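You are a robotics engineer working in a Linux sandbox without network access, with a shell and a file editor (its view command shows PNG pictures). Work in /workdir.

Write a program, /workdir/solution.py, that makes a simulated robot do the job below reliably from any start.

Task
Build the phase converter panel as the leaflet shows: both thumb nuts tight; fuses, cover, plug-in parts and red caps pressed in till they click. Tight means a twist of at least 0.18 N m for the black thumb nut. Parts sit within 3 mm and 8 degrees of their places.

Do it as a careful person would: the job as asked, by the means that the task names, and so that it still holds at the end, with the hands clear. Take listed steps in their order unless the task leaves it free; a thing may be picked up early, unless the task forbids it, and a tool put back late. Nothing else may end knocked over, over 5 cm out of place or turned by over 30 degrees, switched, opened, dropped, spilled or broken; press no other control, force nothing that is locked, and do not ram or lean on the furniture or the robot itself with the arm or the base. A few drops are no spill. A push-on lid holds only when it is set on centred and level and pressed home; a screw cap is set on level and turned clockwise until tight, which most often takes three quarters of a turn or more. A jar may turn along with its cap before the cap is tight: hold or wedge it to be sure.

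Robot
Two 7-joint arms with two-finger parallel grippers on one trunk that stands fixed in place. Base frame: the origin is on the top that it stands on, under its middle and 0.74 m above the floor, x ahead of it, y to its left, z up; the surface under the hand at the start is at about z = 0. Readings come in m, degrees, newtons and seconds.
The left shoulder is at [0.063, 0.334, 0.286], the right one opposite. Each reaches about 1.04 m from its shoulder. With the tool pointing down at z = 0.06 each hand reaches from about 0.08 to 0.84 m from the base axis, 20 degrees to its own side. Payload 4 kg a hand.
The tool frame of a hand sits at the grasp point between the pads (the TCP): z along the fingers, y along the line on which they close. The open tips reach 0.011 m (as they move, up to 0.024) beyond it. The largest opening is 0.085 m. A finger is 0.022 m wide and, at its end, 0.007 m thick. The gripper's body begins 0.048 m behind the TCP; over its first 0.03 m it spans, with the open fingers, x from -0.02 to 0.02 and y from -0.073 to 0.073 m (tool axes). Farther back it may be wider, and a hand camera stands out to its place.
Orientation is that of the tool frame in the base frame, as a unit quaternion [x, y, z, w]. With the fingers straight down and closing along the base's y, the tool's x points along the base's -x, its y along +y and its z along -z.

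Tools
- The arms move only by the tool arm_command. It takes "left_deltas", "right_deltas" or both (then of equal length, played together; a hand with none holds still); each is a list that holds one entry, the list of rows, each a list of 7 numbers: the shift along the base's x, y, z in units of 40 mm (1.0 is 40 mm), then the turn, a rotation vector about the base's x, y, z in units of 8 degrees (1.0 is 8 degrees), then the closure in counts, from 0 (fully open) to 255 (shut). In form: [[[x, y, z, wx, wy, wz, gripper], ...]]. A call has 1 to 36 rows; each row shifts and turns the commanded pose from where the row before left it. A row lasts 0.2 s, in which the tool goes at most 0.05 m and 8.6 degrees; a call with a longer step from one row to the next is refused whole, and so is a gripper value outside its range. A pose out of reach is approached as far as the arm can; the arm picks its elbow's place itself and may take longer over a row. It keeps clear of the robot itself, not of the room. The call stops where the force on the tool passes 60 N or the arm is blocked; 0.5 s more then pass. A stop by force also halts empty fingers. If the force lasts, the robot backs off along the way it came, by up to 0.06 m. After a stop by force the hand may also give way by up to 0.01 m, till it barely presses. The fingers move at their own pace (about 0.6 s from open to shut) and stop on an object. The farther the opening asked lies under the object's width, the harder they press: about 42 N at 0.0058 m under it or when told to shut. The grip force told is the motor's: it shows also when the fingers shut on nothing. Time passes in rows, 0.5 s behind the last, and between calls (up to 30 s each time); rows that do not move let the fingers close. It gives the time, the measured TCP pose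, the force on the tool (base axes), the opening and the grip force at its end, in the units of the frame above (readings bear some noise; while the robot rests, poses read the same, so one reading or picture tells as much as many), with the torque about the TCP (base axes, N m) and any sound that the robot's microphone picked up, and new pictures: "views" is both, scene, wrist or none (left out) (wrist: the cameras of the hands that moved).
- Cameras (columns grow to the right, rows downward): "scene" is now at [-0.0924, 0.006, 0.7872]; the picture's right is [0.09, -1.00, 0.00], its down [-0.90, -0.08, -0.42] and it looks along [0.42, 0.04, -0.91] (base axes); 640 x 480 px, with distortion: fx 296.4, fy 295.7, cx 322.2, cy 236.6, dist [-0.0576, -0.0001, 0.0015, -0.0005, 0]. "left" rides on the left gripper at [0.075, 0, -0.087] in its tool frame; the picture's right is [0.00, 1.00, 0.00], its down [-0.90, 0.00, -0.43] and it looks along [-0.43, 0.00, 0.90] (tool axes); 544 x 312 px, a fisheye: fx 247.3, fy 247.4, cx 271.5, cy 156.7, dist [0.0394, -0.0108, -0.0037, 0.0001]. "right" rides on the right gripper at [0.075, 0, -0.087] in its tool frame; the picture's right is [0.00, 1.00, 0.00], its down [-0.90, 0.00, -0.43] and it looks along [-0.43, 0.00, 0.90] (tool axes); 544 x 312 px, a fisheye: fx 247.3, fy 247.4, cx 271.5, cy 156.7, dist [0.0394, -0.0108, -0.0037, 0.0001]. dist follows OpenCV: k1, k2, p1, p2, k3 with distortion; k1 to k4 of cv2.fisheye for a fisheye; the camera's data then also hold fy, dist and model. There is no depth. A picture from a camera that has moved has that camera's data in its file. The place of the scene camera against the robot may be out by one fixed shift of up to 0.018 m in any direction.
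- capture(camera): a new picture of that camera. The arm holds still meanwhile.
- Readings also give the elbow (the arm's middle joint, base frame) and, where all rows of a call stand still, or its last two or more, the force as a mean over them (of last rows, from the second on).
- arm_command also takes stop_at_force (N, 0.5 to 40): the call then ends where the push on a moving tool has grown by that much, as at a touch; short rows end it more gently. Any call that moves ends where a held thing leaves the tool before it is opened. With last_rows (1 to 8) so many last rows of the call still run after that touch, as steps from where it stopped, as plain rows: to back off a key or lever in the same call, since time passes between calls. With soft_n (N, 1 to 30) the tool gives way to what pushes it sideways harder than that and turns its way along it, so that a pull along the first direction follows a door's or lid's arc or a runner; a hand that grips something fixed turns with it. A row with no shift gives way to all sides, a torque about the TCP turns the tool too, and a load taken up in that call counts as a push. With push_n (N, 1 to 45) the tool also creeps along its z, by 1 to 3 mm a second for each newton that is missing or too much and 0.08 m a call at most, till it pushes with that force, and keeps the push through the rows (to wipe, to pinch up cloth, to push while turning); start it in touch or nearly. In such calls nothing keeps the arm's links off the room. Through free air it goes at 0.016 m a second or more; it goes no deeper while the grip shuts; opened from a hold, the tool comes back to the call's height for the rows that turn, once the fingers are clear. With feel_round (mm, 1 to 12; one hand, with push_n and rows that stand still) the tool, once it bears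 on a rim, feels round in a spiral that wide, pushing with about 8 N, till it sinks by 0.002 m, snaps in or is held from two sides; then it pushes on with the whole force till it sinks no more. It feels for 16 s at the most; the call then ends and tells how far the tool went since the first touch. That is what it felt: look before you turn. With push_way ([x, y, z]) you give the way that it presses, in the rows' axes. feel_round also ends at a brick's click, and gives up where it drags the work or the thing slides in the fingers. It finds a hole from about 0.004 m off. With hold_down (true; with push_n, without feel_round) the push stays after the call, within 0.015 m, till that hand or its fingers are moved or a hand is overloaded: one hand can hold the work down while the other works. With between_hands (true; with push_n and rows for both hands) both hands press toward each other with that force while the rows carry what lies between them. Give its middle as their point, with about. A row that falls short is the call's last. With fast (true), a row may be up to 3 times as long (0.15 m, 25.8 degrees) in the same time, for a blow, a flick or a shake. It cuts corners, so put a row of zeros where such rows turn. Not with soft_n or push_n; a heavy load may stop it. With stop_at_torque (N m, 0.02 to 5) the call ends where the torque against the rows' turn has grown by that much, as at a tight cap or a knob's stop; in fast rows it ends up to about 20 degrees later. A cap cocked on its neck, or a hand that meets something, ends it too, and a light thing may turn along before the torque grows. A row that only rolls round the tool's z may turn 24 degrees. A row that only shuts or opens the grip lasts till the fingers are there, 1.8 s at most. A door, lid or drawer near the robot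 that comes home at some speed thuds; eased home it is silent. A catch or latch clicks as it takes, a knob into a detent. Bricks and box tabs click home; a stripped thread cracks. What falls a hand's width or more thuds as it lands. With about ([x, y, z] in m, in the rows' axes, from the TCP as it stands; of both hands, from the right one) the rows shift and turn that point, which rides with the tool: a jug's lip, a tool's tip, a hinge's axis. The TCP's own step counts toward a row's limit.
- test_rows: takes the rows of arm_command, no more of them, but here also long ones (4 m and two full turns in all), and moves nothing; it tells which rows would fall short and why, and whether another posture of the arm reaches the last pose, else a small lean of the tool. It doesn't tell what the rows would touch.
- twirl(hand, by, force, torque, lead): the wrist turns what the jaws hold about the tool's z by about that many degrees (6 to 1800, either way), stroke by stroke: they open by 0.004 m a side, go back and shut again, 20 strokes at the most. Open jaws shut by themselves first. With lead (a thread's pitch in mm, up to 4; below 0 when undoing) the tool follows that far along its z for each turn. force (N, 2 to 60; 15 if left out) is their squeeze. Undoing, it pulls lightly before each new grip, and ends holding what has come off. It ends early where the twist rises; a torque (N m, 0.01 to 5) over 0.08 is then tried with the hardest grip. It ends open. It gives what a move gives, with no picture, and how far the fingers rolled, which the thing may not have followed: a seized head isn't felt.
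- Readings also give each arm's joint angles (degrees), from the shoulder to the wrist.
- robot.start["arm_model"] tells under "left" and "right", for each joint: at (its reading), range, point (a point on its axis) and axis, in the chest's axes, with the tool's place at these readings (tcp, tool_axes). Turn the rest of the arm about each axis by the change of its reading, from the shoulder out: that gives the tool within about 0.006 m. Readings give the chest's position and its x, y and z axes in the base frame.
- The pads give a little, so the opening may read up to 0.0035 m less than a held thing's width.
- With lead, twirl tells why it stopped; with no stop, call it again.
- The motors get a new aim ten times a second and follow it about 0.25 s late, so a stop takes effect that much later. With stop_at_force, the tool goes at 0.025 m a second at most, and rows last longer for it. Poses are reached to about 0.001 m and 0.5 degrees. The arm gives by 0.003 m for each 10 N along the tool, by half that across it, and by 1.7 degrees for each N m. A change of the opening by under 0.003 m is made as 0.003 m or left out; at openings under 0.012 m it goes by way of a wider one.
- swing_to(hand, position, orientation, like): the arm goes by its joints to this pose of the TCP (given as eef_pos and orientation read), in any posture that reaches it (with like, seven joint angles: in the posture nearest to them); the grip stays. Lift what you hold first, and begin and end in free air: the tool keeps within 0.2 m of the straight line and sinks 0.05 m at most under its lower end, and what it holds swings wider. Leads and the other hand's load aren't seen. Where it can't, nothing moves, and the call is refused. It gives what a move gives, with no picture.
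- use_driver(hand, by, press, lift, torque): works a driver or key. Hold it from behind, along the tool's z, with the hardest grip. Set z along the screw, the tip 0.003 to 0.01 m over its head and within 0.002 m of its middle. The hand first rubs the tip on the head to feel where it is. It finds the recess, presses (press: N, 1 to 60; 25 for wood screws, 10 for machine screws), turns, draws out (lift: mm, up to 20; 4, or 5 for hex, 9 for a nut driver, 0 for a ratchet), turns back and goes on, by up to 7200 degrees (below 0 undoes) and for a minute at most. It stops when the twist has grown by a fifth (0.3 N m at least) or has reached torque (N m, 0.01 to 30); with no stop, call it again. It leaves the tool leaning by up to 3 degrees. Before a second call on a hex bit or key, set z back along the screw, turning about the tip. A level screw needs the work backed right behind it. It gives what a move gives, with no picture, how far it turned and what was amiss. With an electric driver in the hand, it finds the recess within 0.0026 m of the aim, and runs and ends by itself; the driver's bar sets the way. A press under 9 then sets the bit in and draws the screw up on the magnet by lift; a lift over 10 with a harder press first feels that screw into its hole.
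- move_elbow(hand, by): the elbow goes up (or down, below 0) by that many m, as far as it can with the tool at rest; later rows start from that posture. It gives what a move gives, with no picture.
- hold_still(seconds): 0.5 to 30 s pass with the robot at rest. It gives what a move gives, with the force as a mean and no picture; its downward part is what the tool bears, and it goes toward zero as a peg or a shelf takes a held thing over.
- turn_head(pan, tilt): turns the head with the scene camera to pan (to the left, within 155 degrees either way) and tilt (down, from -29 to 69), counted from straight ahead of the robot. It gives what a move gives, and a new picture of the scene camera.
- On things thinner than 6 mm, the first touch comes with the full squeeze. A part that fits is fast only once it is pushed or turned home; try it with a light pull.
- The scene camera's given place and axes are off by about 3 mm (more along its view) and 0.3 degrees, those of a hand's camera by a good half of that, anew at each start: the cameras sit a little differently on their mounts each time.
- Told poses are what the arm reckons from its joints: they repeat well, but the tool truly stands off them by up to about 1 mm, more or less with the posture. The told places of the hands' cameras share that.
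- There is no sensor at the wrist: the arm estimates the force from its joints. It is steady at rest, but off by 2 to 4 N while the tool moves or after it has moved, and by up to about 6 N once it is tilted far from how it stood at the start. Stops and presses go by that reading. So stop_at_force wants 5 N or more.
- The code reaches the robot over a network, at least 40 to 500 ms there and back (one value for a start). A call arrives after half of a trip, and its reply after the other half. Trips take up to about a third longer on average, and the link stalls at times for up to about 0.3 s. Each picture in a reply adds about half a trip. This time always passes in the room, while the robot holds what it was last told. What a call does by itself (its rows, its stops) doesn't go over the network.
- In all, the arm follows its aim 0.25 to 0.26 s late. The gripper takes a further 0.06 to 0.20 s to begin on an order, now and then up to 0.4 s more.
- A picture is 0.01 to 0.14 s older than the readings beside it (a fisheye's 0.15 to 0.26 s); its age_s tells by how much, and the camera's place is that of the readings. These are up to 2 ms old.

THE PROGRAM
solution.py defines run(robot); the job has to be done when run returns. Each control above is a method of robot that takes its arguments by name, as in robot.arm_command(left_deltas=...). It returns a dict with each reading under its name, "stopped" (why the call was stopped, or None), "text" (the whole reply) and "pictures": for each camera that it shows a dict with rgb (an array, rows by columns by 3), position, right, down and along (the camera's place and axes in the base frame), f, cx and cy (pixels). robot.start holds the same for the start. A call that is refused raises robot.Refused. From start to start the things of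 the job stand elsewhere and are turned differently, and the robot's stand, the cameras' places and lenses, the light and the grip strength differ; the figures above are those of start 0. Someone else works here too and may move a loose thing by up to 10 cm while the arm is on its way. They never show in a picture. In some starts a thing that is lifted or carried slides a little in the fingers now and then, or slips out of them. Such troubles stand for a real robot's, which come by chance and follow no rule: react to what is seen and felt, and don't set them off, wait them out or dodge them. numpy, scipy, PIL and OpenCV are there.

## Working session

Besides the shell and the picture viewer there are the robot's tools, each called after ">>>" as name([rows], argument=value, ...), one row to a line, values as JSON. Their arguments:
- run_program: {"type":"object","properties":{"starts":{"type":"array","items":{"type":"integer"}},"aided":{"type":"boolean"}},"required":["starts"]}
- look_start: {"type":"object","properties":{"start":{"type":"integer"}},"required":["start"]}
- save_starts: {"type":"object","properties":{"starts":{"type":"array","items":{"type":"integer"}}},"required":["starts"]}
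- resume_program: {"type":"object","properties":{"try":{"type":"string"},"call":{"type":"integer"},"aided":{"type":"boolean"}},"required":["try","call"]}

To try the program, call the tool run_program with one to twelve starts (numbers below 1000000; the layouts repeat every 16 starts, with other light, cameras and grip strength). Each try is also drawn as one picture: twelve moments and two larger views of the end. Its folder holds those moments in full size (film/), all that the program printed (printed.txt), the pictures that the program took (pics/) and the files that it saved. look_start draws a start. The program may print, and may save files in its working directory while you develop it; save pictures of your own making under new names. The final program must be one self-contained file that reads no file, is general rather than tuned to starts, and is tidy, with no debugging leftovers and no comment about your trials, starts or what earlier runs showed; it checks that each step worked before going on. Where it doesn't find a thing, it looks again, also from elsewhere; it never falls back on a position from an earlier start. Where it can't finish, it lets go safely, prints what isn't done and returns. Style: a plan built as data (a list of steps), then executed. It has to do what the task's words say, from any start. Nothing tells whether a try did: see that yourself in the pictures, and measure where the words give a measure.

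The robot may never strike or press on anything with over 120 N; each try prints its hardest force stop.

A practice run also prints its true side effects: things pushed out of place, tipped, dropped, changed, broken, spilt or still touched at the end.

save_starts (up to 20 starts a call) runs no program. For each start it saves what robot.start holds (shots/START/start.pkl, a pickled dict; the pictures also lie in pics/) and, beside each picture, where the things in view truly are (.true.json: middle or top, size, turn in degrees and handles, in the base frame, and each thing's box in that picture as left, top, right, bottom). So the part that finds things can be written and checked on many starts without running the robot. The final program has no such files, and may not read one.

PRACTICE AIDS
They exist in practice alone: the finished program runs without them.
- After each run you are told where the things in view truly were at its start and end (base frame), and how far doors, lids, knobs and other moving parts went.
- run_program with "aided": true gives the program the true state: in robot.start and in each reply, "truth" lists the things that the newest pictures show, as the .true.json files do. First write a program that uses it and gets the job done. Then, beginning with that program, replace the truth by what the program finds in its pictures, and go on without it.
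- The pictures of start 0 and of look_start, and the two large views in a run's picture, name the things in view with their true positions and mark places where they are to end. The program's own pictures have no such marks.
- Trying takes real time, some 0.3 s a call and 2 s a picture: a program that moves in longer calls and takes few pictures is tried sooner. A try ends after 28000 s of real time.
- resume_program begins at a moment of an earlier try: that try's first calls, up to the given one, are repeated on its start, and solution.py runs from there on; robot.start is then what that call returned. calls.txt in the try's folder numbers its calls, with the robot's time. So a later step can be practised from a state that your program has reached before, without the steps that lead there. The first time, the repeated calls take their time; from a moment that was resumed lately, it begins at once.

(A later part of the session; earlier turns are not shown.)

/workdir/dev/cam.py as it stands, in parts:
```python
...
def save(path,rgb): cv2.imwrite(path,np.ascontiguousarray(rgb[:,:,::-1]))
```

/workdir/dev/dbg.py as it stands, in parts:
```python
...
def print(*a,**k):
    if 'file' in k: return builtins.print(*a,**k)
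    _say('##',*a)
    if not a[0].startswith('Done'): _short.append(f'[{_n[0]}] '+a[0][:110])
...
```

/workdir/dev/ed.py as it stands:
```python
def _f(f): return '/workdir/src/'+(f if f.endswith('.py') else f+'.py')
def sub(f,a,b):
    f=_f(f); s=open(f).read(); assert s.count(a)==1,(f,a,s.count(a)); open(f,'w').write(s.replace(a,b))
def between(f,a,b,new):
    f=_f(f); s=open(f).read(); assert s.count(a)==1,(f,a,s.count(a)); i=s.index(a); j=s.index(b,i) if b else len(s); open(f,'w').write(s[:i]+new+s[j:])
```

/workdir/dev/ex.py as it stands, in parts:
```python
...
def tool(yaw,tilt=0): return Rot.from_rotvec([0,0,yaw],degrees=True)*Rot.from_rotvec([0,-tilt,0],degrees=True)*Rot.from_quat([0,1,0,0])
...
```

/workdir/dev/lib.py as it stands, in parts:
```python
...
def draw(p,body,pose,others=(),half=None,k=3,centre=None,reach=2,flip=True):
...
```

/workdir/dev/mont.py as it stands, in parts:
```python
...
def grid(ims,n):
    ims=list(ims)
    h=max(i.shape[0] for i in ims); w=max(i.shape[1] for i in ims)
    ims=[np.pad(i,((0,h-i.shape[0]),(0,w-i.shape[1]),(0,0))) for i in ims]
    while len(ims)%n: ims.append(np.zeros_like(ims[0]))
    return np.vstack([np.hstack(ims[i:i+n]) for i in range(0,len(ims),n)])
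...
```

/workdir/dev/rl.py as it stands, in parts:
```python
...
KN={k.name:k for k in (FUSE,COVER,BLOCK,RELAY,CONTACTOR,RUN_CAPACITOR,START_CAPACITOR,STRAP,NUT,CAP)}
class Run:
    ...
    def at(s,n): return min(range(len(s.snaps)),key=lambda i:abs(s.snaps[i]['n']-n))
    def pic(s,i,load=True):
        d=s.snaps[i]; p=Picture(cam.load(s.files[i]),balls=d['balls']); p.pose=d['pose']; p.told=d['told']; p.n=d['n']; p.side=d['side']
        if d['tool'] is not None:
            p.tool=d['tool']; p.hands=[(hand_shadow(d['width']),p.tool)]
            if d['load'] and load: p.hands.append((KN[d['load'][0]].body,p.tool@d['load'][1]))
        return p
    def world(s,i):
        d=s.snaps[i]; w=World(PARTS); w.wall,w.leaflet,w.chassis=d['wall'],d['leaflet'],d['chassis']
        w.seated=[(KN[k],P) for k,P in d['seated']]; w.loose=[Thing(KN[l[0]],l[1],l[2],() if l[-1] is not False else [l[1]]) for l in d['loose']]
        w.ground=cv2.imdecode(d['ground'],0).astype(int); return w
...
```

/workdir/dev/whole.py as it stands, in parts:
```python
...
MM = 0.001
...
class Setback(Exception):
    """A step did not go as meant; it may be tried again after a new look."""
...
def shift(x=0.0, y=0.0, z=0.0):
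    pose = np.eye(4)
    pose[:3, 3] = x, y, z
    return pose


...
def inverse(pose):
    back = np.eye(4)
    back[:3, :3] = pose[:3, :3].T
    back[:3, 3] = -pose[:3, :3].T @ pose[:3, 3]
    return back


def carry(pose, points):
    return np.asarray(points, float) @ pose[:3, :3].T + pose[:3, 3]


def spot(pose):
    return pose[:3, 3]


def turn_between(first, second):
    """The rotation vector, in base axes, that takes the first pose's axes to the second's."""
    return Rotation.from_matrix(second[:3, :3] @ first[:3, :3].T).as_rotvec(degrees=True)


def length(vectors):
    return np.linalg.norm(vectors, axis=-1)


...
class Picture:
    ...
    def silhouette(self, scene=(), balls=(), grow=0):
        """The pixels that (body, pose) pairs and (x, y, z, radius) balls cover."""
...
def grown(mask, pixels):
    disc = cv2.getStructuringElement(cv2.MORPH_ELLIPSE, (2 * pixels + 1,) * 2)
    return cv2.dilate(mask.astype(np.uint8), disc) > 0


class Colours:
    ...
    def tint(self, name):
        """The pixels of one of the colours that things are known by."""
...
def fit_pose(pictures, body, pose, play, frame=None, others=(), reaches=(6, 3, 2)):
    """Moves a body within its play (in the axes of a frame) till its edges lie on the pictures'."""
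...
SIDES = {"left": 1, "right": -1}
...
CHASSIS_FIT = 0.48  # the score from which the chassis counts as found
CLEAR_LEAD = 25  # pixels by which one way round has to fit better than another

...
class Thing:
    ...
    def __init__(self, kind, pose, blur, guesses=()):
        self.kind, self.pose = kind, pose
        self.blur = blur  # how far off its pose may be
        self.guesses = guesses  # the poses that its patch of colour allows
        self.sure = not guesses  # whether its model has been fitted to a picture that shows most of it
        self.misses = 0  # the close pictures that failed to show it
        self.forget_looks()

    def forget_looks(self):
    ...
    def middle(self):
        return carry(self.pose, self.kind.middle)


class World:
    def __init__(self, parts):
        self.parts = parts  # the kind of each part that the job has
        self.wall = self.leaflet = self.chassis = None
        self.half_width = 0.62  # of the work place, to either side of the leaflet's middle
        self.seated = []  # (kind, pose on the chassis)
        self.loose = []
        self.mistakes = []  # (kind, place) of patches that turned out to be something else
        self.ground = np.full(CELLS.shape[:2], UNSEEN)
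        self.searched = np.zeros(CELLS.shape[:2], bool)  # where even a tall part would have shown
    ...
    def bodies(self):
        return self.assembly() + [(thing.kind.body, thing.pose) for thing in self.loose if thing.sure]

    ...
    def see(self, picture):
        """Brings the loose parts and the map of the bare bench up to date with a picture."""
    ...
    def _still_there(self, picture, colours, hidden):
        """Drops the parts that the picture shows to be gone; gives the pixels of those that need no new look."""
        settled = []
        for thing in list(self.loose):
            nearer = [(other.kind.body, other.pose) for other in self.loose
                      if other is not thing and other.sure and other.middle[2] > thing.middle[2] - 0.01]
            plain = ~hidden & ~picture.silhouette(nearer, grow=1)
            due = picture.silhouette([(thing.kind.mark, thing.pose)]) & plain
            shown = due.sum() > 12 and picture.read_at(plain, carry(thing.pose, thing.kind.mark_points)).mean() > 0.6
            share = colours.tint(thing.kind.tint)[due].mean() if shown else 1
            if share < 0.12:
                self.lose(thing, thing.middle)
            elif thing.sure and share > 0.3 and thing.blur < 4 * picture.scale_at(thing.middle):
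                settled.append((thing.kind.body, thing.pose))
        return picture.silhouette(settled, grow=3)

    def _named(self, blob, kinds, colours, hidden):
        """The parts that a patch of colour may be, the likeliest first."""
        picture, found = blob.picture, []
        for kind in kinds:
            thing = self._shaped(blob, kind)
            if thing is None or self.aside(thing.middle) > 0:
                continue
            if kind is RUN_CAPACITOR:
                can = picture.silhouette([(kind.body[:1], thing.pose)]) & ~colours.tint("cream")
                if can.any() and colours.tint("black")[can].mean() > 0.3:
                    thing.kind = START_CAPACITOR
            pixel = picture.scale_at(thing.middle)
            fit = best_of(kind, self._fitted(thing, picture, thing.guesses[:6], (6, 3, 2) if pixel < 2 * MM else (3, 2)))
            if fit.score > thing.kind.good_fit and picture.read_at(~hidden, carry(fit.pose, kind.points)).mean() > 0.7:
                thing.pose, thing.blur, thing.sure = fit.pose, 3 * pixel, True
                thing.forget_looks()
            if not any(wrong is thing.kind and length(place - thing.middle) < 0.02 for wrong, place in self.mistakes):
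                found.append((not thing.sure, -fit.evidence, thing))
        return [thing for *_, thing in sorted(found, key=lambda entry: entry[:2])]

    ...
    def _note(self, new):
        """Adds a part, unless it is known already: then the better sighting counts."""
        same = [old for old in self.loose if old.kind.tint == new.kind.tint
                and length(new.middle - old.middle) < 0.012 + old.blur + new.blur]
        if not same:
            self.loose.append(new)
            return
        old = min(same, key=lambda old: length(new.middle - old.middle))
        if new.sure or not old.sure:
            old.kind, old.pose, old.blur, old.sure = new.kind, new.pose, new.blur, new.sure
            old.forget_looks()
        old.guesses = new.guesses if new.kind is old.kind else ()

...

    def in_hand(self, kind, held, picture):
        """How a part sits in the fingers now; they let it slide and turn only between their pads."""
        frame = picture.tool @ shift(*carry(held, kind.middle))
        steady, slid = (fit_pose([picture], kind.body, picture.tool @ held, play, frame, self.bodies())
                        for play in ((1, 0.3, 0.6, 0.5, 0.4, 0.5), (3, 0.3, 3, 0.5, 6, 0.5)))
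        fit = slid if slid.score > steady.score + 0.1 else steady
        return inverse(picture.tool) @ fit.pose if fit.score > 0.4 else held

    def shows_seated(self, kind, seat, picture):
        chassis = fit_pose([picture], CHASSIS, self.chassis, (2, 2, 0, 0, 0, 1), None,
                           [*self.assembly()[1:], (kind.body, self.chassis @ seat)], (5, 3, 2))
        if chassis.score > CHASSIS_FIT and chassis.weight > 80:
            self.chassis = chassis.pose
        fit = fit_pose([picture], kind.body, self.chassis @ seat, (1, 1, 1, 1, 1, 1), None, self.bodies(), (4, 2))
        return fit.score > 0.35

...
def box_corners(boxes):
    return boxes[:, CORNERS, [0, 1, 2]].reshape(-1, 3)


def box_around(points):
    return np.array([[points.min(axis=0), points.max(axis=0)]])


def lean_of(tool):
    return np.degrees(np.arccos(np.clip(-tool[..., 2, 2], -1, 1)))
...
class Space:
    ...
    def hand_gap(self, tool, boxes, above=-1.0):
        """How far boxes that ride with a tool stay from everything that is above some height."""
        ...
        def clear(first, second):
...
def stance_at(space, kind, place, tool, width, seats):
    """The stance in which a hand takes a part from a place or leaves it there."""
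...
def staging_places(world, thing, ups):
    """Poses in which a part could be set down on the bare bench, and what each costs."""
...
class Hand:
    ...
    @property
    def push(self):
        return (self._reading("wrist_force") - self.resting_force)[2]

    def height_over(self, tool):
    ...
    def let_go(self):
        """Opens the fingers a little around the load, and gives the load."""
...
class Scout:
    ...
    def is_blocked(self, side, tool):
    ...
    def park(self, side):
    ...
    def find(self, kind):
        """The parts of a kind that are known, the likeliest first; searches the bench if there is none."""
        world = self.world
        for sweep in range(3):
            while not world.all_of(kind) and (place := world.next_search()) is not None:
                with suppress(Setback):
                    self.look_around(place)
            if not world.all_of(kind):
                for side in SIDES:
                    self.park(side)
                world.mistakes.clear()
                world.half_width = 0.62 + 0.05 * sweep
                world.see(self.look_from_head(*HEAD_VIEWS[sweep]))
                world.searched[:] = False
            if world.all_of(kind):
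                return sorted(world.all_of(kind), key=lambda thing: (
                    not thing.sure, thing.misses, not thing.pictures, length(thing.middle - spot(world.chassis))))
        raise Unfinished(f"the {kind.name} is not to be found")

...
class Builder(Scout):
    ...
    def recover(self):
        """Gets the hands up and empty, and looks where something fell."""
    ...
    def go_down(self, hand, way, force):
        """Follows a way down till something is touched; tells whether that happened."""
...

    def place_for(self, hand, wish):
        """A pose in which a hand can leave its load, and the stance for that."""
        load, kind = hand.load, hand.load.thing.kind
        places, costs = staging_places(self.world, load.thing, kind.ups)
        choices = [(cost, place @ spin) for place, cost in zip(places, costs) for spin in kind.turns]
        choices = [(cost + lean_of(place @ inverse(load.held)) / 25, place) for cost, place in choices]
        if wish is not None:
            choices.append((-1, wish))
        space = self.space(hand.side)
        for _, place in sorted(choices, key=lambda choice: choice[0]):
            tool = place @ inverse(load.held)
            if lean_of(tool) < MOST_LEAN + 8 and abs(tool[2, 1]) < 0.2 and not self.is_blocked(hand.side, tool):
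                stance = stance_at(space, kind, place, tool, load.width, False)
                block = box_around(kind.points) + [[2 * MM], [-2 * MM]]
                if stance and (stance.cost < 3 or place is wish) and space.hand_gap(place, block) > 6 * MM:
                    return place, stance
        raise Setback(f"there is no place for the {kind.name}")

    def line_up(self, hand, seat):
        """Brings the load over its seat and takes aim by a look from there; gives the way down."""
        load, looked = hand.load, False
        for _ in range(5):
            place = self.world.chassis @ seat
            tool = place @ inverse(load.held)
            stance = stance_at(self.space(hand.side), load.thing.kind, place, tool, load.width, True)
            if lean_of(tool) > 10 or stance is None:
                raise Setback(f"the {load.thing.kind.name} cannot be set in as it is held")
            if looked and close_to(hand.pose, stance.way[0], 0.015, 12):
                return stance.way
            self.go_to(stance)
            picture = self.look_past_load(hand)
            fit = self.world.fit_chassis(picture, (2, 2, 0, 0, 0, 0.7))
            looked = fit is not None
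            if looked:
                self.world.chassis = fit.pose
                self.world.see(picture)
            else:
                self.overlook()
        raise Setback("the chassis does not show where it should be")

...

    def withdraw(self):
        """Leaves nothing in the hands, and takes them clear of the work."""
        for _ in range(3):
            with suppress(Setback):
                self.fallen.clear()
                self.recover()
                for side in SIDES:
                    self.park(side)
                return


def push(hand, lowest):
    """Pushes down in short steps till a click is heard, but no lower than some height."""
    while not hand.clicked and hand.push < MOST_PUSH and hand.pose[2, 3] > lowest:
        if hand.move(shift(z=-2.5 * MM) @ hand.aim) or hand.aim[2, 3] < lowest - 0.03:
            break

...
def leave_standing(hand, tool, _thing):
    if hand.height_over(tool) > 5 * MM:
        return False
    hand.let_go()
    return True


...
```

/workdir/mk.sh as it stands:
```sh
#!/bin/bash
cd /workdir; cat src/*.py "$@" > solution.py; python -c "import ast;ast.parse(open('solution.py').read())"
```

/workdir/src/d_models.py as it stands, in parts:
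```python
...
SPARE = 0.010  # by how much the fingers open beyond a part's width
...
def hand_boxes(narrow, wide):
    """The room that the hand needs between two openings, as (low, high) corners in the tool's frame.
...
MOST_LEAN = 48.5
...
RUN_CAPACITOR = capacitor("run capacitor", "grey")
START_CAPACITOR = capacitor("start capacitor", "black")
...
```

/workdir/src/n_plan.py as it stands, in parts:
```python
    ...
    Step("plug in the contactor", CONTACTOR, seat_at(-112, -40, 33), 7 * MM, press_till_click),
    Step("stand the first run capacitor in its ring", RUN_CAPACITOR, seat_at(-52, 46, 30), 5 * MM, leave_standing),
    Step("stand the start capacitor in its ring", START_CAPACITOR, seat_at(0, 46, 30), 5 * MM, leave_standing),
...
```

```bash
cd /workdir/dev; cat > ih1.py <<'EOF'
from rl import *
import sys
NAME={'fuse':'fuse','fuse cover':'cover','green terminal block':'green','blue relay':'relay','white contactor':'contactor','run capacitor':'run cap','start capacitor':'start cap','clamp strap':'strap','thumb nut':'nut','red cap':'terminal cap'}
for n,st in ((20,22),(20,26),(20,17),(20,28),(17,2),(17,19)):
    R=Run(n,st); prev=None
    for i,d in enumerate(R.snaps):
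        if not d['load'] or not d['truth']: continue
        k=KN[d['load'][0]]; held=d['load'][1]; p=R.pic(i,False); w=R.world(i)
        mid=carry(p.tool@held,k.middle)
        T=[t for t in d['truth'] if NAME[k.name] in t['name'] and length(np.array(t['centre'])-mid)<0.03]
        def fit(play,frame,drop=0):
            f=fit_pose([p],k.body,shift(z=-drop*MM)@p.tool@held,play,frame,w.bodies()); h=inverse(p.tool)@f.pose
            return '%.2f d%s r%.1f'%(f.score,np.round((carry(h,k.middle)-carry(held,k.middle))/MM,1).tolist(),turn_between(held,h)[1]),f.score
        fr=p.tool@shift(*carry(held,k.middle))
        a,sa=fit((1,.3,.6,.5,.4,.5),fr); b,sb=fit((3,.3,3,.5,6,.5),fr); c,sc=fit((.5,.3,.7,.5,6,.5),p.tool@shift(z=.008),2)
        if max(sb,sc)>sa+0.04 or sa<0.6:
            print(st,d['n'],k.name[:9],'|',a,'|',b,'|',c,'|',[(np.round(p.tool[:3,:3].T@(np.array(t['centre'])-mid)/MM,0).tolist(),t['tilt']) for t in T],'lean %.0f'%lean_of(p.tool))
EOF
python ih1.py
```

```text
22 34 fuse | 0.71 d[-0.8, 0.1, -0.1] r-0.0 | 0.76 d[-1.0, 0.1, -0.1] r-0.4 | 0.67 d[-1.3, 0.1, 0.7] r-1.0 | [([-1.0, 0.0, -0.0], 0)] lean 0
22 58 fuse | 0.73 d[-0.9, 0.1, -0.1] r0.0 | 0.77 d[-1.1, 0.1, 0.0] r-0.3 | 0.71 d[-1.4, 0.1, 0.6] r-1.0 | [([-0.0, 0.0, 0.0], 1)] lean 0
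22 225 blue rela | 0.47 d[-0.5, 0.4, 0.0] r0.1 | 0.79 d[-0.4, 0.4, 2.4] r4.4 | 0.79 d[-0.4, 0.5, 2.4] r4.4 | [([0.0, 0.0, 1.0], 1)] lean 48
22 311 white con | 0.72 d[-0.1, 0.5, -0.7] r-0.0 | 0.78 d[0.7, 0.3, -2.3] r-0.6 | 0.70 d[-0.5, 0.6, 0.3] r0.2 | [([1.0, -0.0, -0.0], 0)] lean 0
22 380 run capac | 0.58 d[-0.1, 0.2, -0.3] r0.0 | 0.60 d[0.2, 0.3, -1.1] r-0.1 | 0.54 d[-0.5, 0.2, 0.8] r0.2 | [([1.0, -0.0, 0.0], 0)] lean 0
26 34 fuse | 0.73 d[-0.1, 0.3, -0.0] r-0.0 | 0.78 d[-0.1, 0.3, -0.2] r-0.4 | 0.63 d[-0.8, 0.2, 1.0] r-0.9 | [([1.0, 0.0, 0.0], 0)] lean 0
26 65 fuse | 0.74 d[-0.2, 0.0, -0.4] r0.0 | 0.80 d[0.3, 0.0, -1.1] r-0.2 | 0.63 d[-1.2, 0.0, 1.1] r0.5 | [([-1.0, 0.0, 1.0], 1)] lean 42
26 85 fuse | 0.70 d[-0.7, 0.2, -0.3] r-0.0 | 0.81 d[-0.5, 0.2, -0.7] r-0.4 | 0.64 d[-1.2, 0.2, 0.6] r-0.8 | [([1.0, -0.0, 0.0], 0)] lean 0
26 111 fuse | 0.71 d[-0.7, 0.2, -0.1] r0.0 | 0.75 d[-0.9, 0.2, 0.1] r-0.4 | 0.61 d[-1.1, 0.2, 0.7] r-0.6 | [([1.0, 0.0, -0.0], 0)] lean 0
26 189 green ter | 0.87 d[-0.6, 0.2, 0.2] r-0.2 | 0.96 d[-1.7, 0.2, 1.7] r-1.6 | 0.95 d[-1.1, 0.3, 0.9] r-1.2 | [([0.0, -1.0, -0.0], 90)] lean 15
26 262 blue rela | 0.52 d[-0.2, 0.3, 0.5] r-0.1 | 0.57 d[-0.1, 0.3, 1.6] r-2.4 | 0.57 d[1.1, 0.2, 1.2] r-0.9 | [([-1.0, 0.0, 4.0], 2)] lean 48
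26 354 white con | 0.00 d[0.0, -0.0, 0.0] r0.0 | 0.00 d[0.0, -0.0, 0.0] r0.0 | 0.00 d[1.5, -0.0, 1.3] r0.0 | [([0.0, -1.0, -1.0], 0)] lean 48
26 402 run capac | 0.58 d[-0.4, 0.2, -0.7] r0.0 | 0.59 d[-0.1, 0.2, -1.3] r-0.2 | 0.57 d[-0.6, 0.2, -0.2] r0.2 | [([0.0, 1.0, -0.0], 0)] lean 0
17 68 fuse | 0.77 d[-0.2, -0.1, -0.2] r-0.1 | 0.83 d[-0.3, -0.1, -0.2] r-1.0 | 0.82 d[-1.0, -0.1, 0.9] r-1.8 | [([0.0, -0.0, 0.0], 0)] lean 0
17 95 fuse | 0.75 d[-0.3, -0.0, -0.3] r-0.2 | 0.84 d[-0.3, -0.0, -0.4] r-0.9 | 0.80 d[-1.2, -0.0, 0.8] r-2.3 | [([-0.0, -0.0, -0.0], 0)] lean 0
17 165 fuse cove | 0.52 d[-0.2, -0.1, -0.1] r-0.0 | 0.52 d[-0.2, -0.1, -0.1] r-0.1 | 0.51 d[-0.3, -0.2, 0.1] r-0.1 | [] lean 0
17 196 green ter | 0.63 d[-0.2, 0.2, 0.3] r-0.2 | 0.93 d[-0.6, 0.2, 2.5] r5.0 | 0.81 d[0.5, 0.2, 0.8] r4.5 | [([1.0, -1.0, 1.0], 0)] lean 48
17 201 green ter | 0.73 d[-0.9, 0.0, -1.3] r-0.0 | 0.88 d[2.5, 0.0, -5.9] r-0.5 | 0.70 d[-1.8, -0.0, -0.3] r-0.2 | [([2.0, 0.0, -1.0], 85)] lean 37
28 35 fuse | 0.56 d[-0.8, 0.3, -0.2] r-0.0 | 0.75 d[-0.6, 0.3, -1.1] r-1.7 | 0.68 d[-1.5, 0.3, 0.6] r-2.5 | [([-0.0, 0.0, -0.0], 1)] lean 0
28 67 fuse | 0.53 d[0.4, 0.2, 0.1] r0.0 | 0.82 d[2.2, 0.3, -2.6] r3.6 | 0.70 d[0.2, 0.2, 0.4] r1.9 | [([4.0, 0.0, -3.0], 4)] lean 15
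2 83 fuse | 0.79 d[-0.6, 0.0, -0.3] r-0.1 | 0.86 d[-0.6, 0.0, -0.7] r-1.1 | 0.82 d[-1.4, 0.0, 0.5] r-2.5 | [([-0.0, 0.0, 1.0], 0)] lean 0
2 162 green ter | 0.56 d[-0.2, 0.3, 0.8] r0.3 | 0.74 d[-0.8, 0.2, 2.1] r3.7 | 0.68 d[0.9, 0.5, -0.1] r3.2 | [([1.0, -0.0, 1.0], 0)] lean 48
2 237 blue rela | 0.59 d[-0.3, 0.7, 0.1] r0.3 | 0.68 d[-1.3, 0.8, 1.5] r2.1 | 0.65 d[-0.9, 0.8, 1.0] r1.6 | [([2.0, 0.0, 1.0], 0)] lean 0
2 290 white con | 0.17 d[-0.8, -0.0, -0.1] r0.0 | 0.37 d[-0.5, -0.1, -3.1] r-4.0 | 0.27 d[-1.3, 0.1, 1.6] r-13.3 | [([0.0, -0.0, 1.0], 0)] lean 42
2 309 white con | 0.35 d[0.0, 0.3, -0.0] r-0.1 | 0.33 d[-1.0, 0.3, 0.3] r-1.4 | 0.31 d[-0.5, 0.2, 0.7] r-0.1 | [([1.0, 1.0, 1.0], 0)] lean 0
2 329 white con | 0.65 d[-0.5, 0.5, -0.3] r-0.3 | 0.73 d[0.6, 0.3, -2.6] r-1.1 | 0.67 d[-0.8, 0.5, 0.5] r-0.2 | [([0.0, 0.0, -0.0], 0)] lean 0
2 352 run capac | 0.57 d[0.0, 0.5, -0.7] r0.1 | 0.59 d[0.6, 0.5, -2.1] r-0.1 | 0.54 d[-0.4, 0.5, 0.7] r0.2 | [([1.0, -0.0, -1.0], 0)] lean 0
2 371 start cap | 0.43 d[-0.1, 0.4, -0.6] r0.3 | 0.44 d[0.2, 0.4, -1.2] r0.3 | 0.40 d[-0.6, 0.4, 0.4] r0.5 | [([0.0, -1.0, -0.0], 0)] lean 0
19 35 fuse | 0.65 d[-0.6, 0.3, -0.0] r-0.0 | 0.77 d[-0.5, 0.4, -0.9] r-1.9 | 0.67 d[-1.3, 0.3, 0.8] r-1.8 | [([-0.0, 0.0, -0.0], 0)] lean 0
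19 57 fuse | 0.57 d[-0.1, 0.2, -0.2] r-0.1 | 0.70 d[-0.0, 0.2, -0.4] r-2.2 | 0.72 d[-1.4, 0.1, 1.4] r-4.5 | [([0.0, 0.0, 0.0], 0)] lean 0
19 84 fuse | 0.69 d[-0.5, 0.4, -0.0] r0.1 | 0.69 d[-0.5, 0.4, -0.0] r0.3 | 0.74 d[-0.8, 0.4, 0.6] r-0.3 | [([0.0, -1.0, 1.0], 0)] lean 15
19 169 green ter | 0.80 d[-0.3, 1.2, 0.4] r-0.5 | 0.86 d[-0.7, 1.2, 0.9] r-1.5 | 0.84 d[-0.7, 1.3, 1.0] r-1.5 | [([0.0, 0.0, 0.0], 90)] lean 0
19 254 blue rela | 0.63 d[-0.4, 0.2, 0.4] r0.3 | 0.68 d[-0.5, 0.2, 1.0] r2.1 | 0.67 d[-0.4, 0.2, 1.0] r2.1 | [([-0.0, 0.0, 0.0], 0)] lean 0
19 323 white con | 0.78 d[-0.2, 0.4, -0.9] r-0.5 | 0.85 d[0.5, 0.3, -2.5] r-1.0 | 0.74 d[-0.6, 0.5, 0.0] r-0.3 | [([0.0, -0.0, -0.0], 0)] lean 0
19 346 run capac | 0.55 d[-0.1, 0.2, -0.4] r-0.3 | 0.58 d[1.0, 0.3, -2.9] r-1.1 | 0.53 d[-0.6, 0.2, 0.5] r-0.3 | [([-1.0, -1.0, 0.0], 1)] lean 0
19 354 run capac | 0.48 d[0.2, -0.3, 0.0] r-0.2 | 0.48 d[0.3, -0.3, -1.0] r-1.5 | 0.44 d[-0.5, -0.4, 1.5] r-0.7 | [([-2.0, -0.0, 2.0], 2)] lean 1
19 362 run capac | 0.48 d[-0.4, -0.2, -0.2] r0.0 | 0.48 d[0.1, -0.1, -1.3] r-0.2 | 0.47 d[-0.8, -0.2, 1.1] r0.0 | [([-2.0, 0.0, 2.0], 1)] lean 2
19 370 run capac | 0.58 d[-0.7, 0.7, 0.3] r-0.1 | 0.57 d[-1.2, 0.7, 1.5] r0.1 | 0.58 d[-1.0, 0.7, 1.4] r-0.2 | [([-2.0, -0.0, 3.0], 2)] lean 3
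19 387 run capac | 0.43 d[-0.0, 0.1, -0.5] r-0.1 | 0.54 d[1.6, 0.2, -4.4] r-0.8 | 0.41 d[-0.5, 0.1, 0.7] r-0.0 | [([0.0, -0.0, -0.0], 0)] lean 0
19 395 run capac | 0.48 d[-0.2, -0.0, -0.2] r-0.3 | 0.53 d[0.6, 0.0, -2.1] r-0.9 | 0.50 d[-0.7, 0.0, 1.1] r-0.5 | [([-1.0, 0.0, 2.0], 1)] lean 1
19 403 run capac | 0.50 d[0.1, 0.0, -0.2] r0.1 | 0.50 d[0.6, 0.0, -1.2] r-0.2 | 0.48 d[-0.4, 0.0, 1.3] r0.2 | [([-1.0, -0.0, 4.0], 1)] lean 2
19 429 run capac | 0.58 d[0.2, 0.2, -0.4] r-0.3 | 0.58 d[1.3, 0.2, -2.7] r-0.8 | 0.53 d[-0.3, 0.2, 0.8] r-0.1 | [([1.0, 0.0, -0.0], 1)] lean 0
19 437 run capac | 0.53 d[-0.3, 0.1, -0.1] r-0.5 | 0.55 d[0.2, 0.1, -1.1] r-1.1 | 0.57 d[-0.6, 0.1, 1.1] r-0.8 | [([-1.0, -0.0, 1.0], 1)] lean 1
19 445 run capac | 0.57 d[-0.2, 0.1, -0.1] r-0.1 | 0.57 d[0.1, 0.1, -0.7] r-0.2 | 0.59 d[-0.5, 0.1, 1.0] r0.0 | [([-1.0, -1.0, 2.0], 1)] lean 2
19 471 run capac | 0.60 d[-0.2, 0.5, -0.2] r-0.3 | 0.59 d[0.3, 0.5, -1.2] r-0.7 | 0.59 d[-0.5, 0.5, 0.7] r-0.1 | [([-0.0, 1.0, -1.0], 0)] lean 0
19 491 start cap | 0.59 d[-0.0, 0.5, -0.2] r-0.2 | 0.59 d[0.6, 0.4, -1.4] r-0.7 | 0.61 d[-0.5, 0.5, 0.9] r-0.1 | [([0.0, 0.0, 0.0], 0)] lean 0
```

```bash
cd /workdir/dev; python - <<'EOF'
from rl import *
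ims=[]
for n,st,c in ((20,17,196),(20,22,225),(17,2,162)):
    R=Run(n,st); i=R.at(c); d=R.snaps[i]; k=KN[d['load'][0]]; held=d['load'][1]; p=R.pic(i,False); w=R.world(i)
    fr=p.tool@shift(*carry(held,k.middle))
    for play in ((1,.3,.6,.5,.4,.5),(3,.3,3,.5,6,.5)):
        f=fit_pose([p],k.body,p.tool@held,play,fr,w.bodies())
        ims.append(draw(p,k.body,f.pose,w.bodies(),half=65,k=3,centre=spot(fr)))
    print(np.round(p.tool@held,2)[:3,:3].tolist(),[t for t in d['truth'] if length(np.array(t['centre'])-spot(fr))<.02])
save(grid([ims[i] for i in (0,2,4,1,3,5)],3),'/workdir/pics/a.png')
EOF
sed -n 1,20p mont.py
```

```text
[[-0.5, -0.87, -0.0], [0.87, -0.5, 0.0], [-0.0, -0.0, 1.0]] [{'name': 'green terminal block', 'centre': [0.348, -0.113, 0.113], 'size': [0.02, 0.04, 0.028], 'yaw': 120.0, 'tilt': 0, 'foot_top_z': [0.099, 0.127]}]
[[-1.0, 0.0, 0.0], [-0.0, -1.0, 0.0], [0.0, 0.0, 1.0]] [{'name': 'blue start relay', 'centre': [0.455, -0.032, 0.122], 'size': [0.034, 0.034, 0.046], 'yaw': -180.0, 'tilt': 1, 'foot_top_z': [0.098, 0.145]}]
[[-0.86, -0.5, 0.0], [0.5, -0.86, -0.0], [0.01, -0.0, 1.0]] [{'name': 'green terminal block', 'centre': [0.478, -0.169, 0.113], 'size': [0.02, 0.04, 0.028], 'yaw': 150.0, 'tilt': 0, 'foot_top_z': [0.099, 0.127]}]
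from cam import *
def crop(p,X,half=55,k=4):
    u,v=project(p,X)
    M=np.array([[k,0,k*(half-u)],[0,k,k*(half-v)]],float)
    return cv2.warpAffine(p['rgb'],M,(2*half*k,2*half*k),flags=cv2.INTER_CUBIC)[::-1,::-1]
def grid(ims,n):
    ims=list(ims)
    h=max(i.shape[0] for i in ims); w=max(i.shape[1] for i in ims)
    ims=[np.pad(i,((0,h-i.shape[0]),(0,w-i.shape[1]),(0,0))) for i in ims]
    while len(ims)%n: ims.append(np.zeros_like(ims[0]))
    return np.vstack([np.hstack(ims[i:i+n]) for i in range(0,len(ims),n)])
def ruled(p,o,ex,ey,w,h,res,step=0.01,lab=None):
    """plane picture with a grid; labels: coordinates (mm) along ex, ey from lab=(x0,y0,sx,sy)"""
    im=plane(p,o,ex,ey,w,h,res).copy()
    im=(255*(im/255.)**0.7).astype(np.uint8)
    x0,y0,sx,sy=lab or (0,0,1,1)
    ov=im.copy()
    for i in range(int(w/step)+1):
        x=int(round(i*step/res)); cv2.line(ov,(x,0),(x,9999),(0,255,255),1)
        if i%2==0: cv2.putText(im,'%d'%round(1000*(x0+sx*i*step)),(x+1,11),0,0.4,(255,255,0),1); cv2.putText(ov,'%d'%round(1000*(x0+sx*i*step)),(x+1,11),0,0.4,(255,255,0),1)Traceback (most recent call last):
  File "<stdin>", line 10, in <module>
  File "/workdir/dev/cam.py", line 45, in save
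    def save(path,rgb): cv2.imwrite(path,np.ascontiguousarray(rgb[:,:,::-1]))
                                                              ~~~^^^^^^^^^^
TypeError: string indices must be integers, not 'tuple'
```

```bash
cd /workdir/dev; python - <<'EOF'
from rl import *
ims=[]
for n,st,c in ((20,17,196),(20,22,225),(17,2,162)):
    R=Run(n,st); i=R.at(c); d=R.snaps[i]; k=KN[d['load'][0]]; held=d['load'][1]; p=R.pic(i,False); w=R.world(i)
    fr=p.tool@shift(*carry(held,k.middle))
    for play in ((1,.3,.6,.5,.4,.5),(3,.3,3,.5,6,.5)):
        f=fit_pose([p],k.body,p.tool@held,play,fr,w.bodies())
        ims.append(draw(p,k.body,f.pose,w.bodies(),half=65,k=3,centre=spot(fr)))
save('/workdir/pics/a.png',grid([ims[i] for i in (0,2,4,1,3,5)],3))
EOF
```

```text
(no output)
```

View /workdir/pics/a.png

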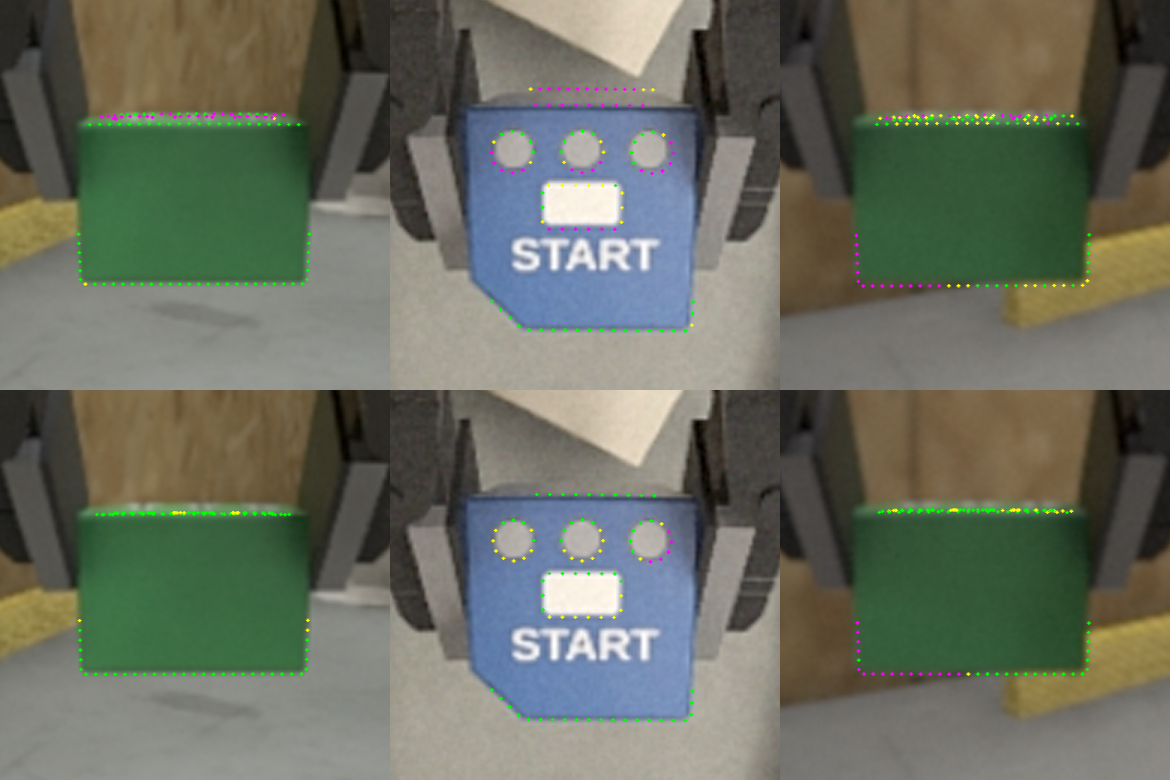

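```bash
cd /workdir/dev; cat > ih2.py <<'EOF'
from rl import *
import sys
NAME={'fuse':'fuse','fuse cover':'cover','green terminal block':'green','blue relay':'relay','white contactor':'contactor','run capacitor':'run cap','start capacitor':'start cap','clamp strap':'strap','thumb nut':'nut','red cap':'terminal cap'}
N=0
for n,st in ((20,22),(20,26),(20,17),(20,28),(17,2),(17,19),(19,2)):
    try: R=Run(n,st)
    except Exception as e: print(n,st,e); continue
    for i,d in enumerate(R.snaps):
        if not d['load'] or not d['truth']: continue
        k=KN[d['load'][0]]; held=d['load'][1]; p=R.pic(i,False); w=R.world(i); N+=1
        mid=carry(p.tool@held,k.middle)
        T=[t for t in d['truth'] if NAME[k.name] in t['name'] and length(np.array(t['centre'])-mid)<0.03]
        out=[]
        for drop in (0,3.5,7):
            h0=shift(z=drop*MM)@held
            f=fit_pose([p],k.body,p.tool@h0,(1,.3,.6,.5,.4,.5),p.tool@shift(*carry(h0,k.middle)),w.bodies()); h=inverse(p.tool)@f.pose
            out.append((f.score,'%.2f d%s'%(f.score,np.round((carry(h,k.middle)-carry(held,k.middle))/MM,1).tolist())))
        tr=[(np.round(p.tool[:3,:3].T@(np.array(t['centre'])-mid)/MM,0).tolist(),t['tilt']) for t in T]
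        if max(o[0] for o in out[1:])>out[0][0]+0.02 or any(length(np.array(t[0]))>2.9 for t in tr):
            print(st,d['n'],k.name[:9],'|',' | '.join(o[1] for o in out),'|',tr,'lean %.0f'%lean_of(p.tool))
print(N)
EOF
python ih2.py
```

```text
26 156 fuse cove | 0.66 d[0.1, 0.2, 3.5] | 0.71 d[-0.0, 0.2, 4.1] | 0.71 d[-0.2, 0.3, 4.6] | [] lean 0
26 262 blue rela | 0.52 d[-0.2, 0.3, 0.5] | 0.60 d[-0.6, 0.3, 3.0] | 0.31 d[-0.4, 0.1, 6.6] | [([-1.0, 0.0, 4.0], 2)] lean 48
26 378 white con | 0.88 d[0.2, 0.6, 1.9] | 0.81 d[-0.6, 0.3, 3.6] | 0.72 d[-1.6, 0.1, 5.6] | [([0.0, 1.0, 4.0], 0)] lean 0
28 67 fuse | 0.53 d[0.4, 0.2, 0.1] | 0.45 d[-1.5, 0.0, 3.0] | 0.11 d[-2.0, 0.1, 6.6] | [([4.0, 0.0, -3.0], 4)] lean 15
2 162 green ter | 0.56 d[-0.2, 0.3, 0.8] | 0.61 d[-1.6, 0.1, 2.9] | 0.44 d[-3.0, -0.3, 5.7] | [([1.0, -0.0, 1.0], 0)] lean 48
19 84 fuse | 0.69 d[-0.5, 0.4, -0.0] | 0.74 d[-2.0, 0.3, 2.5] | 0.21 d[-3.0, 0.2, 6.5] | [([0.0, -1.0, 1.0], 0)] lean 15
19 370 run capac | 0.58 d[-0.7, 0.7, 0.3] | 0.56 d[-1.7, 0.7, 2.9] | 0.41 d[-2.2, 0.7, 6.2] | [([-2.0, -0.0, 3.0], 2)] lean 3
19 403 run capac | 0.50 d[0.1, 0.0, -0.2] | 0.50 d[-1.1, 0.0, 2.9] | 0.30 d[-1.8, 0.1, 6.6] | [([-1.0, -0.0, 4.0], 1)] lean 2
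19 412 run capac | 0.68 d[-0.8, 0.3, 0.6] | 0.72 d[-1.7, 0.3, 3.2] | 0.68 d[-2.5, 0.3, 5.5] | [([-2.0, 0.0, 5.0], 1)] lean 2
19 2 (17, 16)
97
```

```bash
cd /workdir/dev; python - <<'EOF'
from ed import *
between('h_world','    def in_hand(self','    def shows_seated','''    def in_hand(self, kind, held, picture):
        """How a part sits in the fingers now; they let it slide and turn only between their pads."""
        frame = picture.tool @ shift(*carry(held, kind.middle))
        steady, slid = (fit_pose([picture], kind.body, picture.tool @ held, play, frame, self.bodies())
                        for play in ((1, 0.3, 0.8, 0.5, 0.4, 0.5), (3, 0.3, 3, 0.5, 6, 0.5)))
        if steady.score > 0.4:
            return inverse(picture.tool) @ steady.pose
        return inverse(picture.tool) @ slid.pose if slid.score > 0.65 else held

''')
sub('h_world','CLEAR_LEAD = 25','DARK_CAN = -0.65  # the level of brightness under which a capacitor\'s can is black\nCLEAR_LEAD = 25')
sub('h_world','''        self.misses = 0  # the close pictures that failed to show it
''','''        self.misses = 0  # the close pictures that failed to show it
        self.shades = []  # how bright its can has looked, if it is a capacitor
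''')
sub('h_world','''        return carry(self.pose, self.kind.middle)

''','''        return carry(self.pose, self.kind.middle)

    def tell_by_can(self, picture, colours, in_view):
        """The start capacitor is told from the run capacitors by its black can."""
        if self.kind in (RUN_CAPACITOR, START_CAPACITOR):
            can, neck = (picture.silhouette([([prism], self.pose)]) for prism in self.kind.body)
            shown = can & in_view & ~grown(neck, 1)
            if shown.sum() > max(15, 0.3 * can.sum()):
                self.shades.append(np.percentile(colours.level[shown], 25))
                self.kind = START_CAPACITOR if np.mean(self.shades) < DARK_CAN else RUN_CAPACITOR

''')
sub('h_world','''                settled.append((thing.kind.body, thing.pose))
''','''                settled.append((thing.kind.body, thing.pose))
                thing.tell_by_can(picture, colours, plain)
''')
sub('h_world','''            if kind is RUN_CAPACITOR:
                can = picture.silhouette([(kind.body[:1], thing.pose)]) & ~colours.tint("cream")
                if can.any() and colours.tint("black")[can].mean() > 0.3:
                    thing.kind = START_CAPACITOR
''','''            thing.tell_by_can(picture, colours, ~hidden)
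''')
sub('h_world','''            old.kind, old.pose, old.blur, old.sure = new.kind, new.pose, new.blur, new.sure
''','''            old.kind, old.pose, old.blur, old.sure, old.shades = new.kind, new.pose, new.blur, new.sure, new.shades
''')
sub('l_scout','''                world.mistakes.clear()
''','''                world.mistakes.clear()
                world.loose = [thing for thing in world.loose if thing.kind.tint != kind.tint]
''')
between('m_builder','    def place_for(self','    def line_up','''    def place_for(self, hand, wish):
        """A pose in which a hand can leave its load, and the stance for that."""
        load, kind = hand.load, hand.load.thing.kind
        places, costs = staging_places(self.world, load.thing, kind.ups)
        choices = [(cost, place @ spin) for place, cost in zip(places, costs) for spin in kind.turns]
        choices = [(cost + lean_of(place @ inverse(load.held)) / 25, place) for cost, place in choices]
        choices = sorted(choices + [(-1, wish)] * (wish is not None), key=lambda choice: choice[0])
        fingers = box_corners(hand_boxes(load.width, load.width + SPARE))
        block = box_around(kind.points) + [[2 * MM], [-2 * MM]]
        for lowest_clutter, most_cost, most_drop in (0.0, 3, 4 * MM), (0.03, np.inf, 15 * MM):
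            space = self.space(hand.side, None, lowest_clutter)
            for _, place in choices:
                tool = place @ inverse(load.held)
                drop = max(0, 0.5 * MM - carry(tool, fingers)[:, 2].min())
                tool = shift(z=drop) @ tool
                if drop > most_drop or lean_of(tool) > MOST_LEAN + 8 or abs(tool[2, 1]) > 0.2:
                    continue
                stance = stance_at(space, kind, tool @ load.held, tool, load.width, False)
                if (stance and (stance.cost < most_cost or place is wish) and not self.is_blocked(hand.side, tool)
                        and space.hand_gap(place, block) > 6 * MM):
                    return place, stance
        self.blocked.clear()
        raise Setback(f"there is no place for the {kind.name}")

''')
between('m_builder','    def withdraw(self','def push(','''    def withdraw(self):
        """Leaves nothing in the hands, and takes them clear of the work."""
        for attempt in range(4):
            with suppress(Setback):
                for hand in self.hands.values():
                    if hand.load and attempt > 1:
                        self.go_down(hand, [hand.aim, shift(z=-hand.aim[2, 3]) @ hand.aim], 7)
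                        hand.let_go()
                self.fallen.clear()
                self.recover()
                for side in SIDES:
                    self.park(side)
                return


''')
sub('m_builder','''    if hand.height_over(tool) > 5 * MM:
        return False
    hand.let_go()''','''    if hand.height_over(tool) > 7 * MM:
        return False
    hand.let_go()''')
s=open('/workdir/src/n_plan.py').read().replace('5 * MM, leave_standing','7 * MM, leave_standing'); open('/workdir/src/n_plan.py','w').write(s)
EOF
cat t6.py | head -40
```

```text
from t5 import *
def show_world(p,w,k=1):
    im=cv2.resize(p.rgb,None,fx=k,fy=k,interpolation=cv2.INTER_CUBIC).clip(0,255).astype(np.uint8)
    px=p.project(CELLS[w.ground==CLUTTERED])
    for q in px[p.shows(px)]: im[int(q[1]*k),int(q[0]*k)]=(255,0,255)
    for t in w.loose:
        for pr in t.kind.body[:3]:
            cv2.polylines(im,[cv2.convexHull(np.round(((p.project(carry(t.pose,pr.hull))+.5)*k-.5)*8).astype(np.int32))],True,(0,255,255),1,cv2.LINE_AA,3)
        cv2.putText(im,t.kind.name[:7],tuple((p.project(t.middle)*k+[8,-8]).astype(int)),0,0.4,(255,255,0),1)
    return im
def compare(s,w,only=None):
    out=[]; used=set(); E=[]
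    for t in truth(s):
        if t['name'] not in KINDOF: continue
        c=[x for x in w.loose if x.kind is KINDOF[t['name']] and length(x.middle-t['centre'])<.03]
        if not c:
            if only is None or (t['name'],t['centre']) in only: out.append('-'+t['name'][:9]+str(t['centre'][:2]))
        else:
            x=min(c,key=lambda x:length(x.middle-t['centre'])); used.add(x); E.append(length(x.middle-t['centre']))
            if abs(x.middle[2]-t['centre'][2])>.003: out.append('z:'+t['name'][:9])
    out+=['+'+x.kind.name[:9]+'?'*(not x.sure)+str(np.round(x.middle[:2],2).tolist()) for x in w.loose if x not in used and x.kind is not COVER]
    return f'cover {len(w.all_of(COVER))} err {np.median(E or [0])/MM:.1f}/{np.max(E or [0])/MM:.1f} '+' '.join(out)
def start_world(s):
    d=pickle.load(open(f'/workdir/shots/{s}/start.pkl','rb')); p=Picture(d['pictures']['scene'],balls=robot_balls(d)); w=World(PARTS)
    f=w.fit_chassis(p,(8,8,10,0,0,3)); C=true_chassis(s); p.pose=shift(*(spot(C)-spot(f.pose)))@p.told; w.see_room(p); w.chassis=C; return d,p,w
if __name__=='__main__':
  ims=[]
  for s in range(16):
    d,p,w=start_world(s); t=time.time(); w.see(p); print(s,round(time.time()-t,2),compare(s,w)); im=show_world(p,w,2)[120:660,200:1080]
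    if str(s) in sys.argv: ims.append(im)
    pickle.dump((w.wall,w.leaflet,w.chassis,p.pose),open(f'w{s}.pkl','wb'))
  if ims: save('/workdir/pics/a.png',grid(ims,2))
```

```bash
cd /workdir/dev; python - <<'EOF'
from ed import *
sub('l_scout','''                world.loose = [thing for thing in world.loose if thing.kind.tint != kind.tint]
''','''                for thing in world.loose:
                    thing.blur = 0.02 if thing.kind.tint == kind.tint else thing.blur
''')
EOF
python t6.py; python - <<'EOF'
from rl import *
R=Run(20,26)
for i,d in enumerate(R.snaps):
    if 418<d['n']<440:
        w=R.world(i); w.loose=[t for t in w.loose if 'capacitor' not in t.kind.name]; p=R.pic(i); w.see(p)
        print(d['n'],[(t.kind.name,np.round(t.middle,3).tolist(),t.sure,np.round(t.shades,2).tolist()) for t in w.loose if 'capa' in t.kind.name])
EOF
```

```text
0 0.36 cover 1 err 1.0/10.0 -run capac[0.193, 0.492] -red termi[0.341, 0.594]
1 0.4 cover 1 err 2.4/6.6 z:white con
2 0.4 cover 1 err 1.4/5.2 z:white con
3 0.39 cover 1 err 1.3/2.0 -start cap[0.488, 0.156]
4 0.4 cover 1 err 1.5/2.7 -black thu[0.148, -0.382]
5 0.38 cover 1 err 1.1/6.2 -start cap[0.474, -0.002] -black thu[0.128, -0.089] z:white con
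6 0.41 cover 1 err 1.8/5.2 -start cap[0.485, 0.215]
7 0.39 cover 0 err 1.0/5.9 z:green ter
8 0.4 cover 1 err 3.0/5.6 -start cap[0.512, 0.197]
9 0.42 cover 1 err 1.1/13.3 z:white con z:green ter
10 0.39 cover 1 err 2.2/9.3 -run capac[0.437, 0.037]
11 0.38 cover 0 err 1.5/11.1 z:white con
12 0.39 cover 0 err 1.4/7.7 -run capac[0.468, -0.131] z:white con z:blue star z:cartridge
13 0.43 cover 1 err 1.7/10.1 -run capac[0.458, 0.621] z:white con
14 0.41 cover 1 err 1.6/4.2 -start cap[0.475, 0.618]
15 0.43 cover 1 err 1.6/6.2 z:white con
424 [('run capacitor', [0.387, 0.374, 0.043], True, [-0.6299999952316284]), ('run capacitor', [0.315, 0.321, 0.043], True, [-0.3700000047683716])]
426 [('run capacitor', [0.315, 0.322, 0.043], True, [-0.33000001311302185]), ('start capacitor', [0.386, 0.375, 0.043], True, [-1.0800000429153442])]
428 []
430 []
432 []
434 []
436 []
438 []
```

```bash
cd /workdir; sed -i 's/^DARK_CAN = -0.65/DARK_CAN = -0.6/' src/h_world.py; ./mk.sh dev/dbg.py
```

```text
(no output)
```

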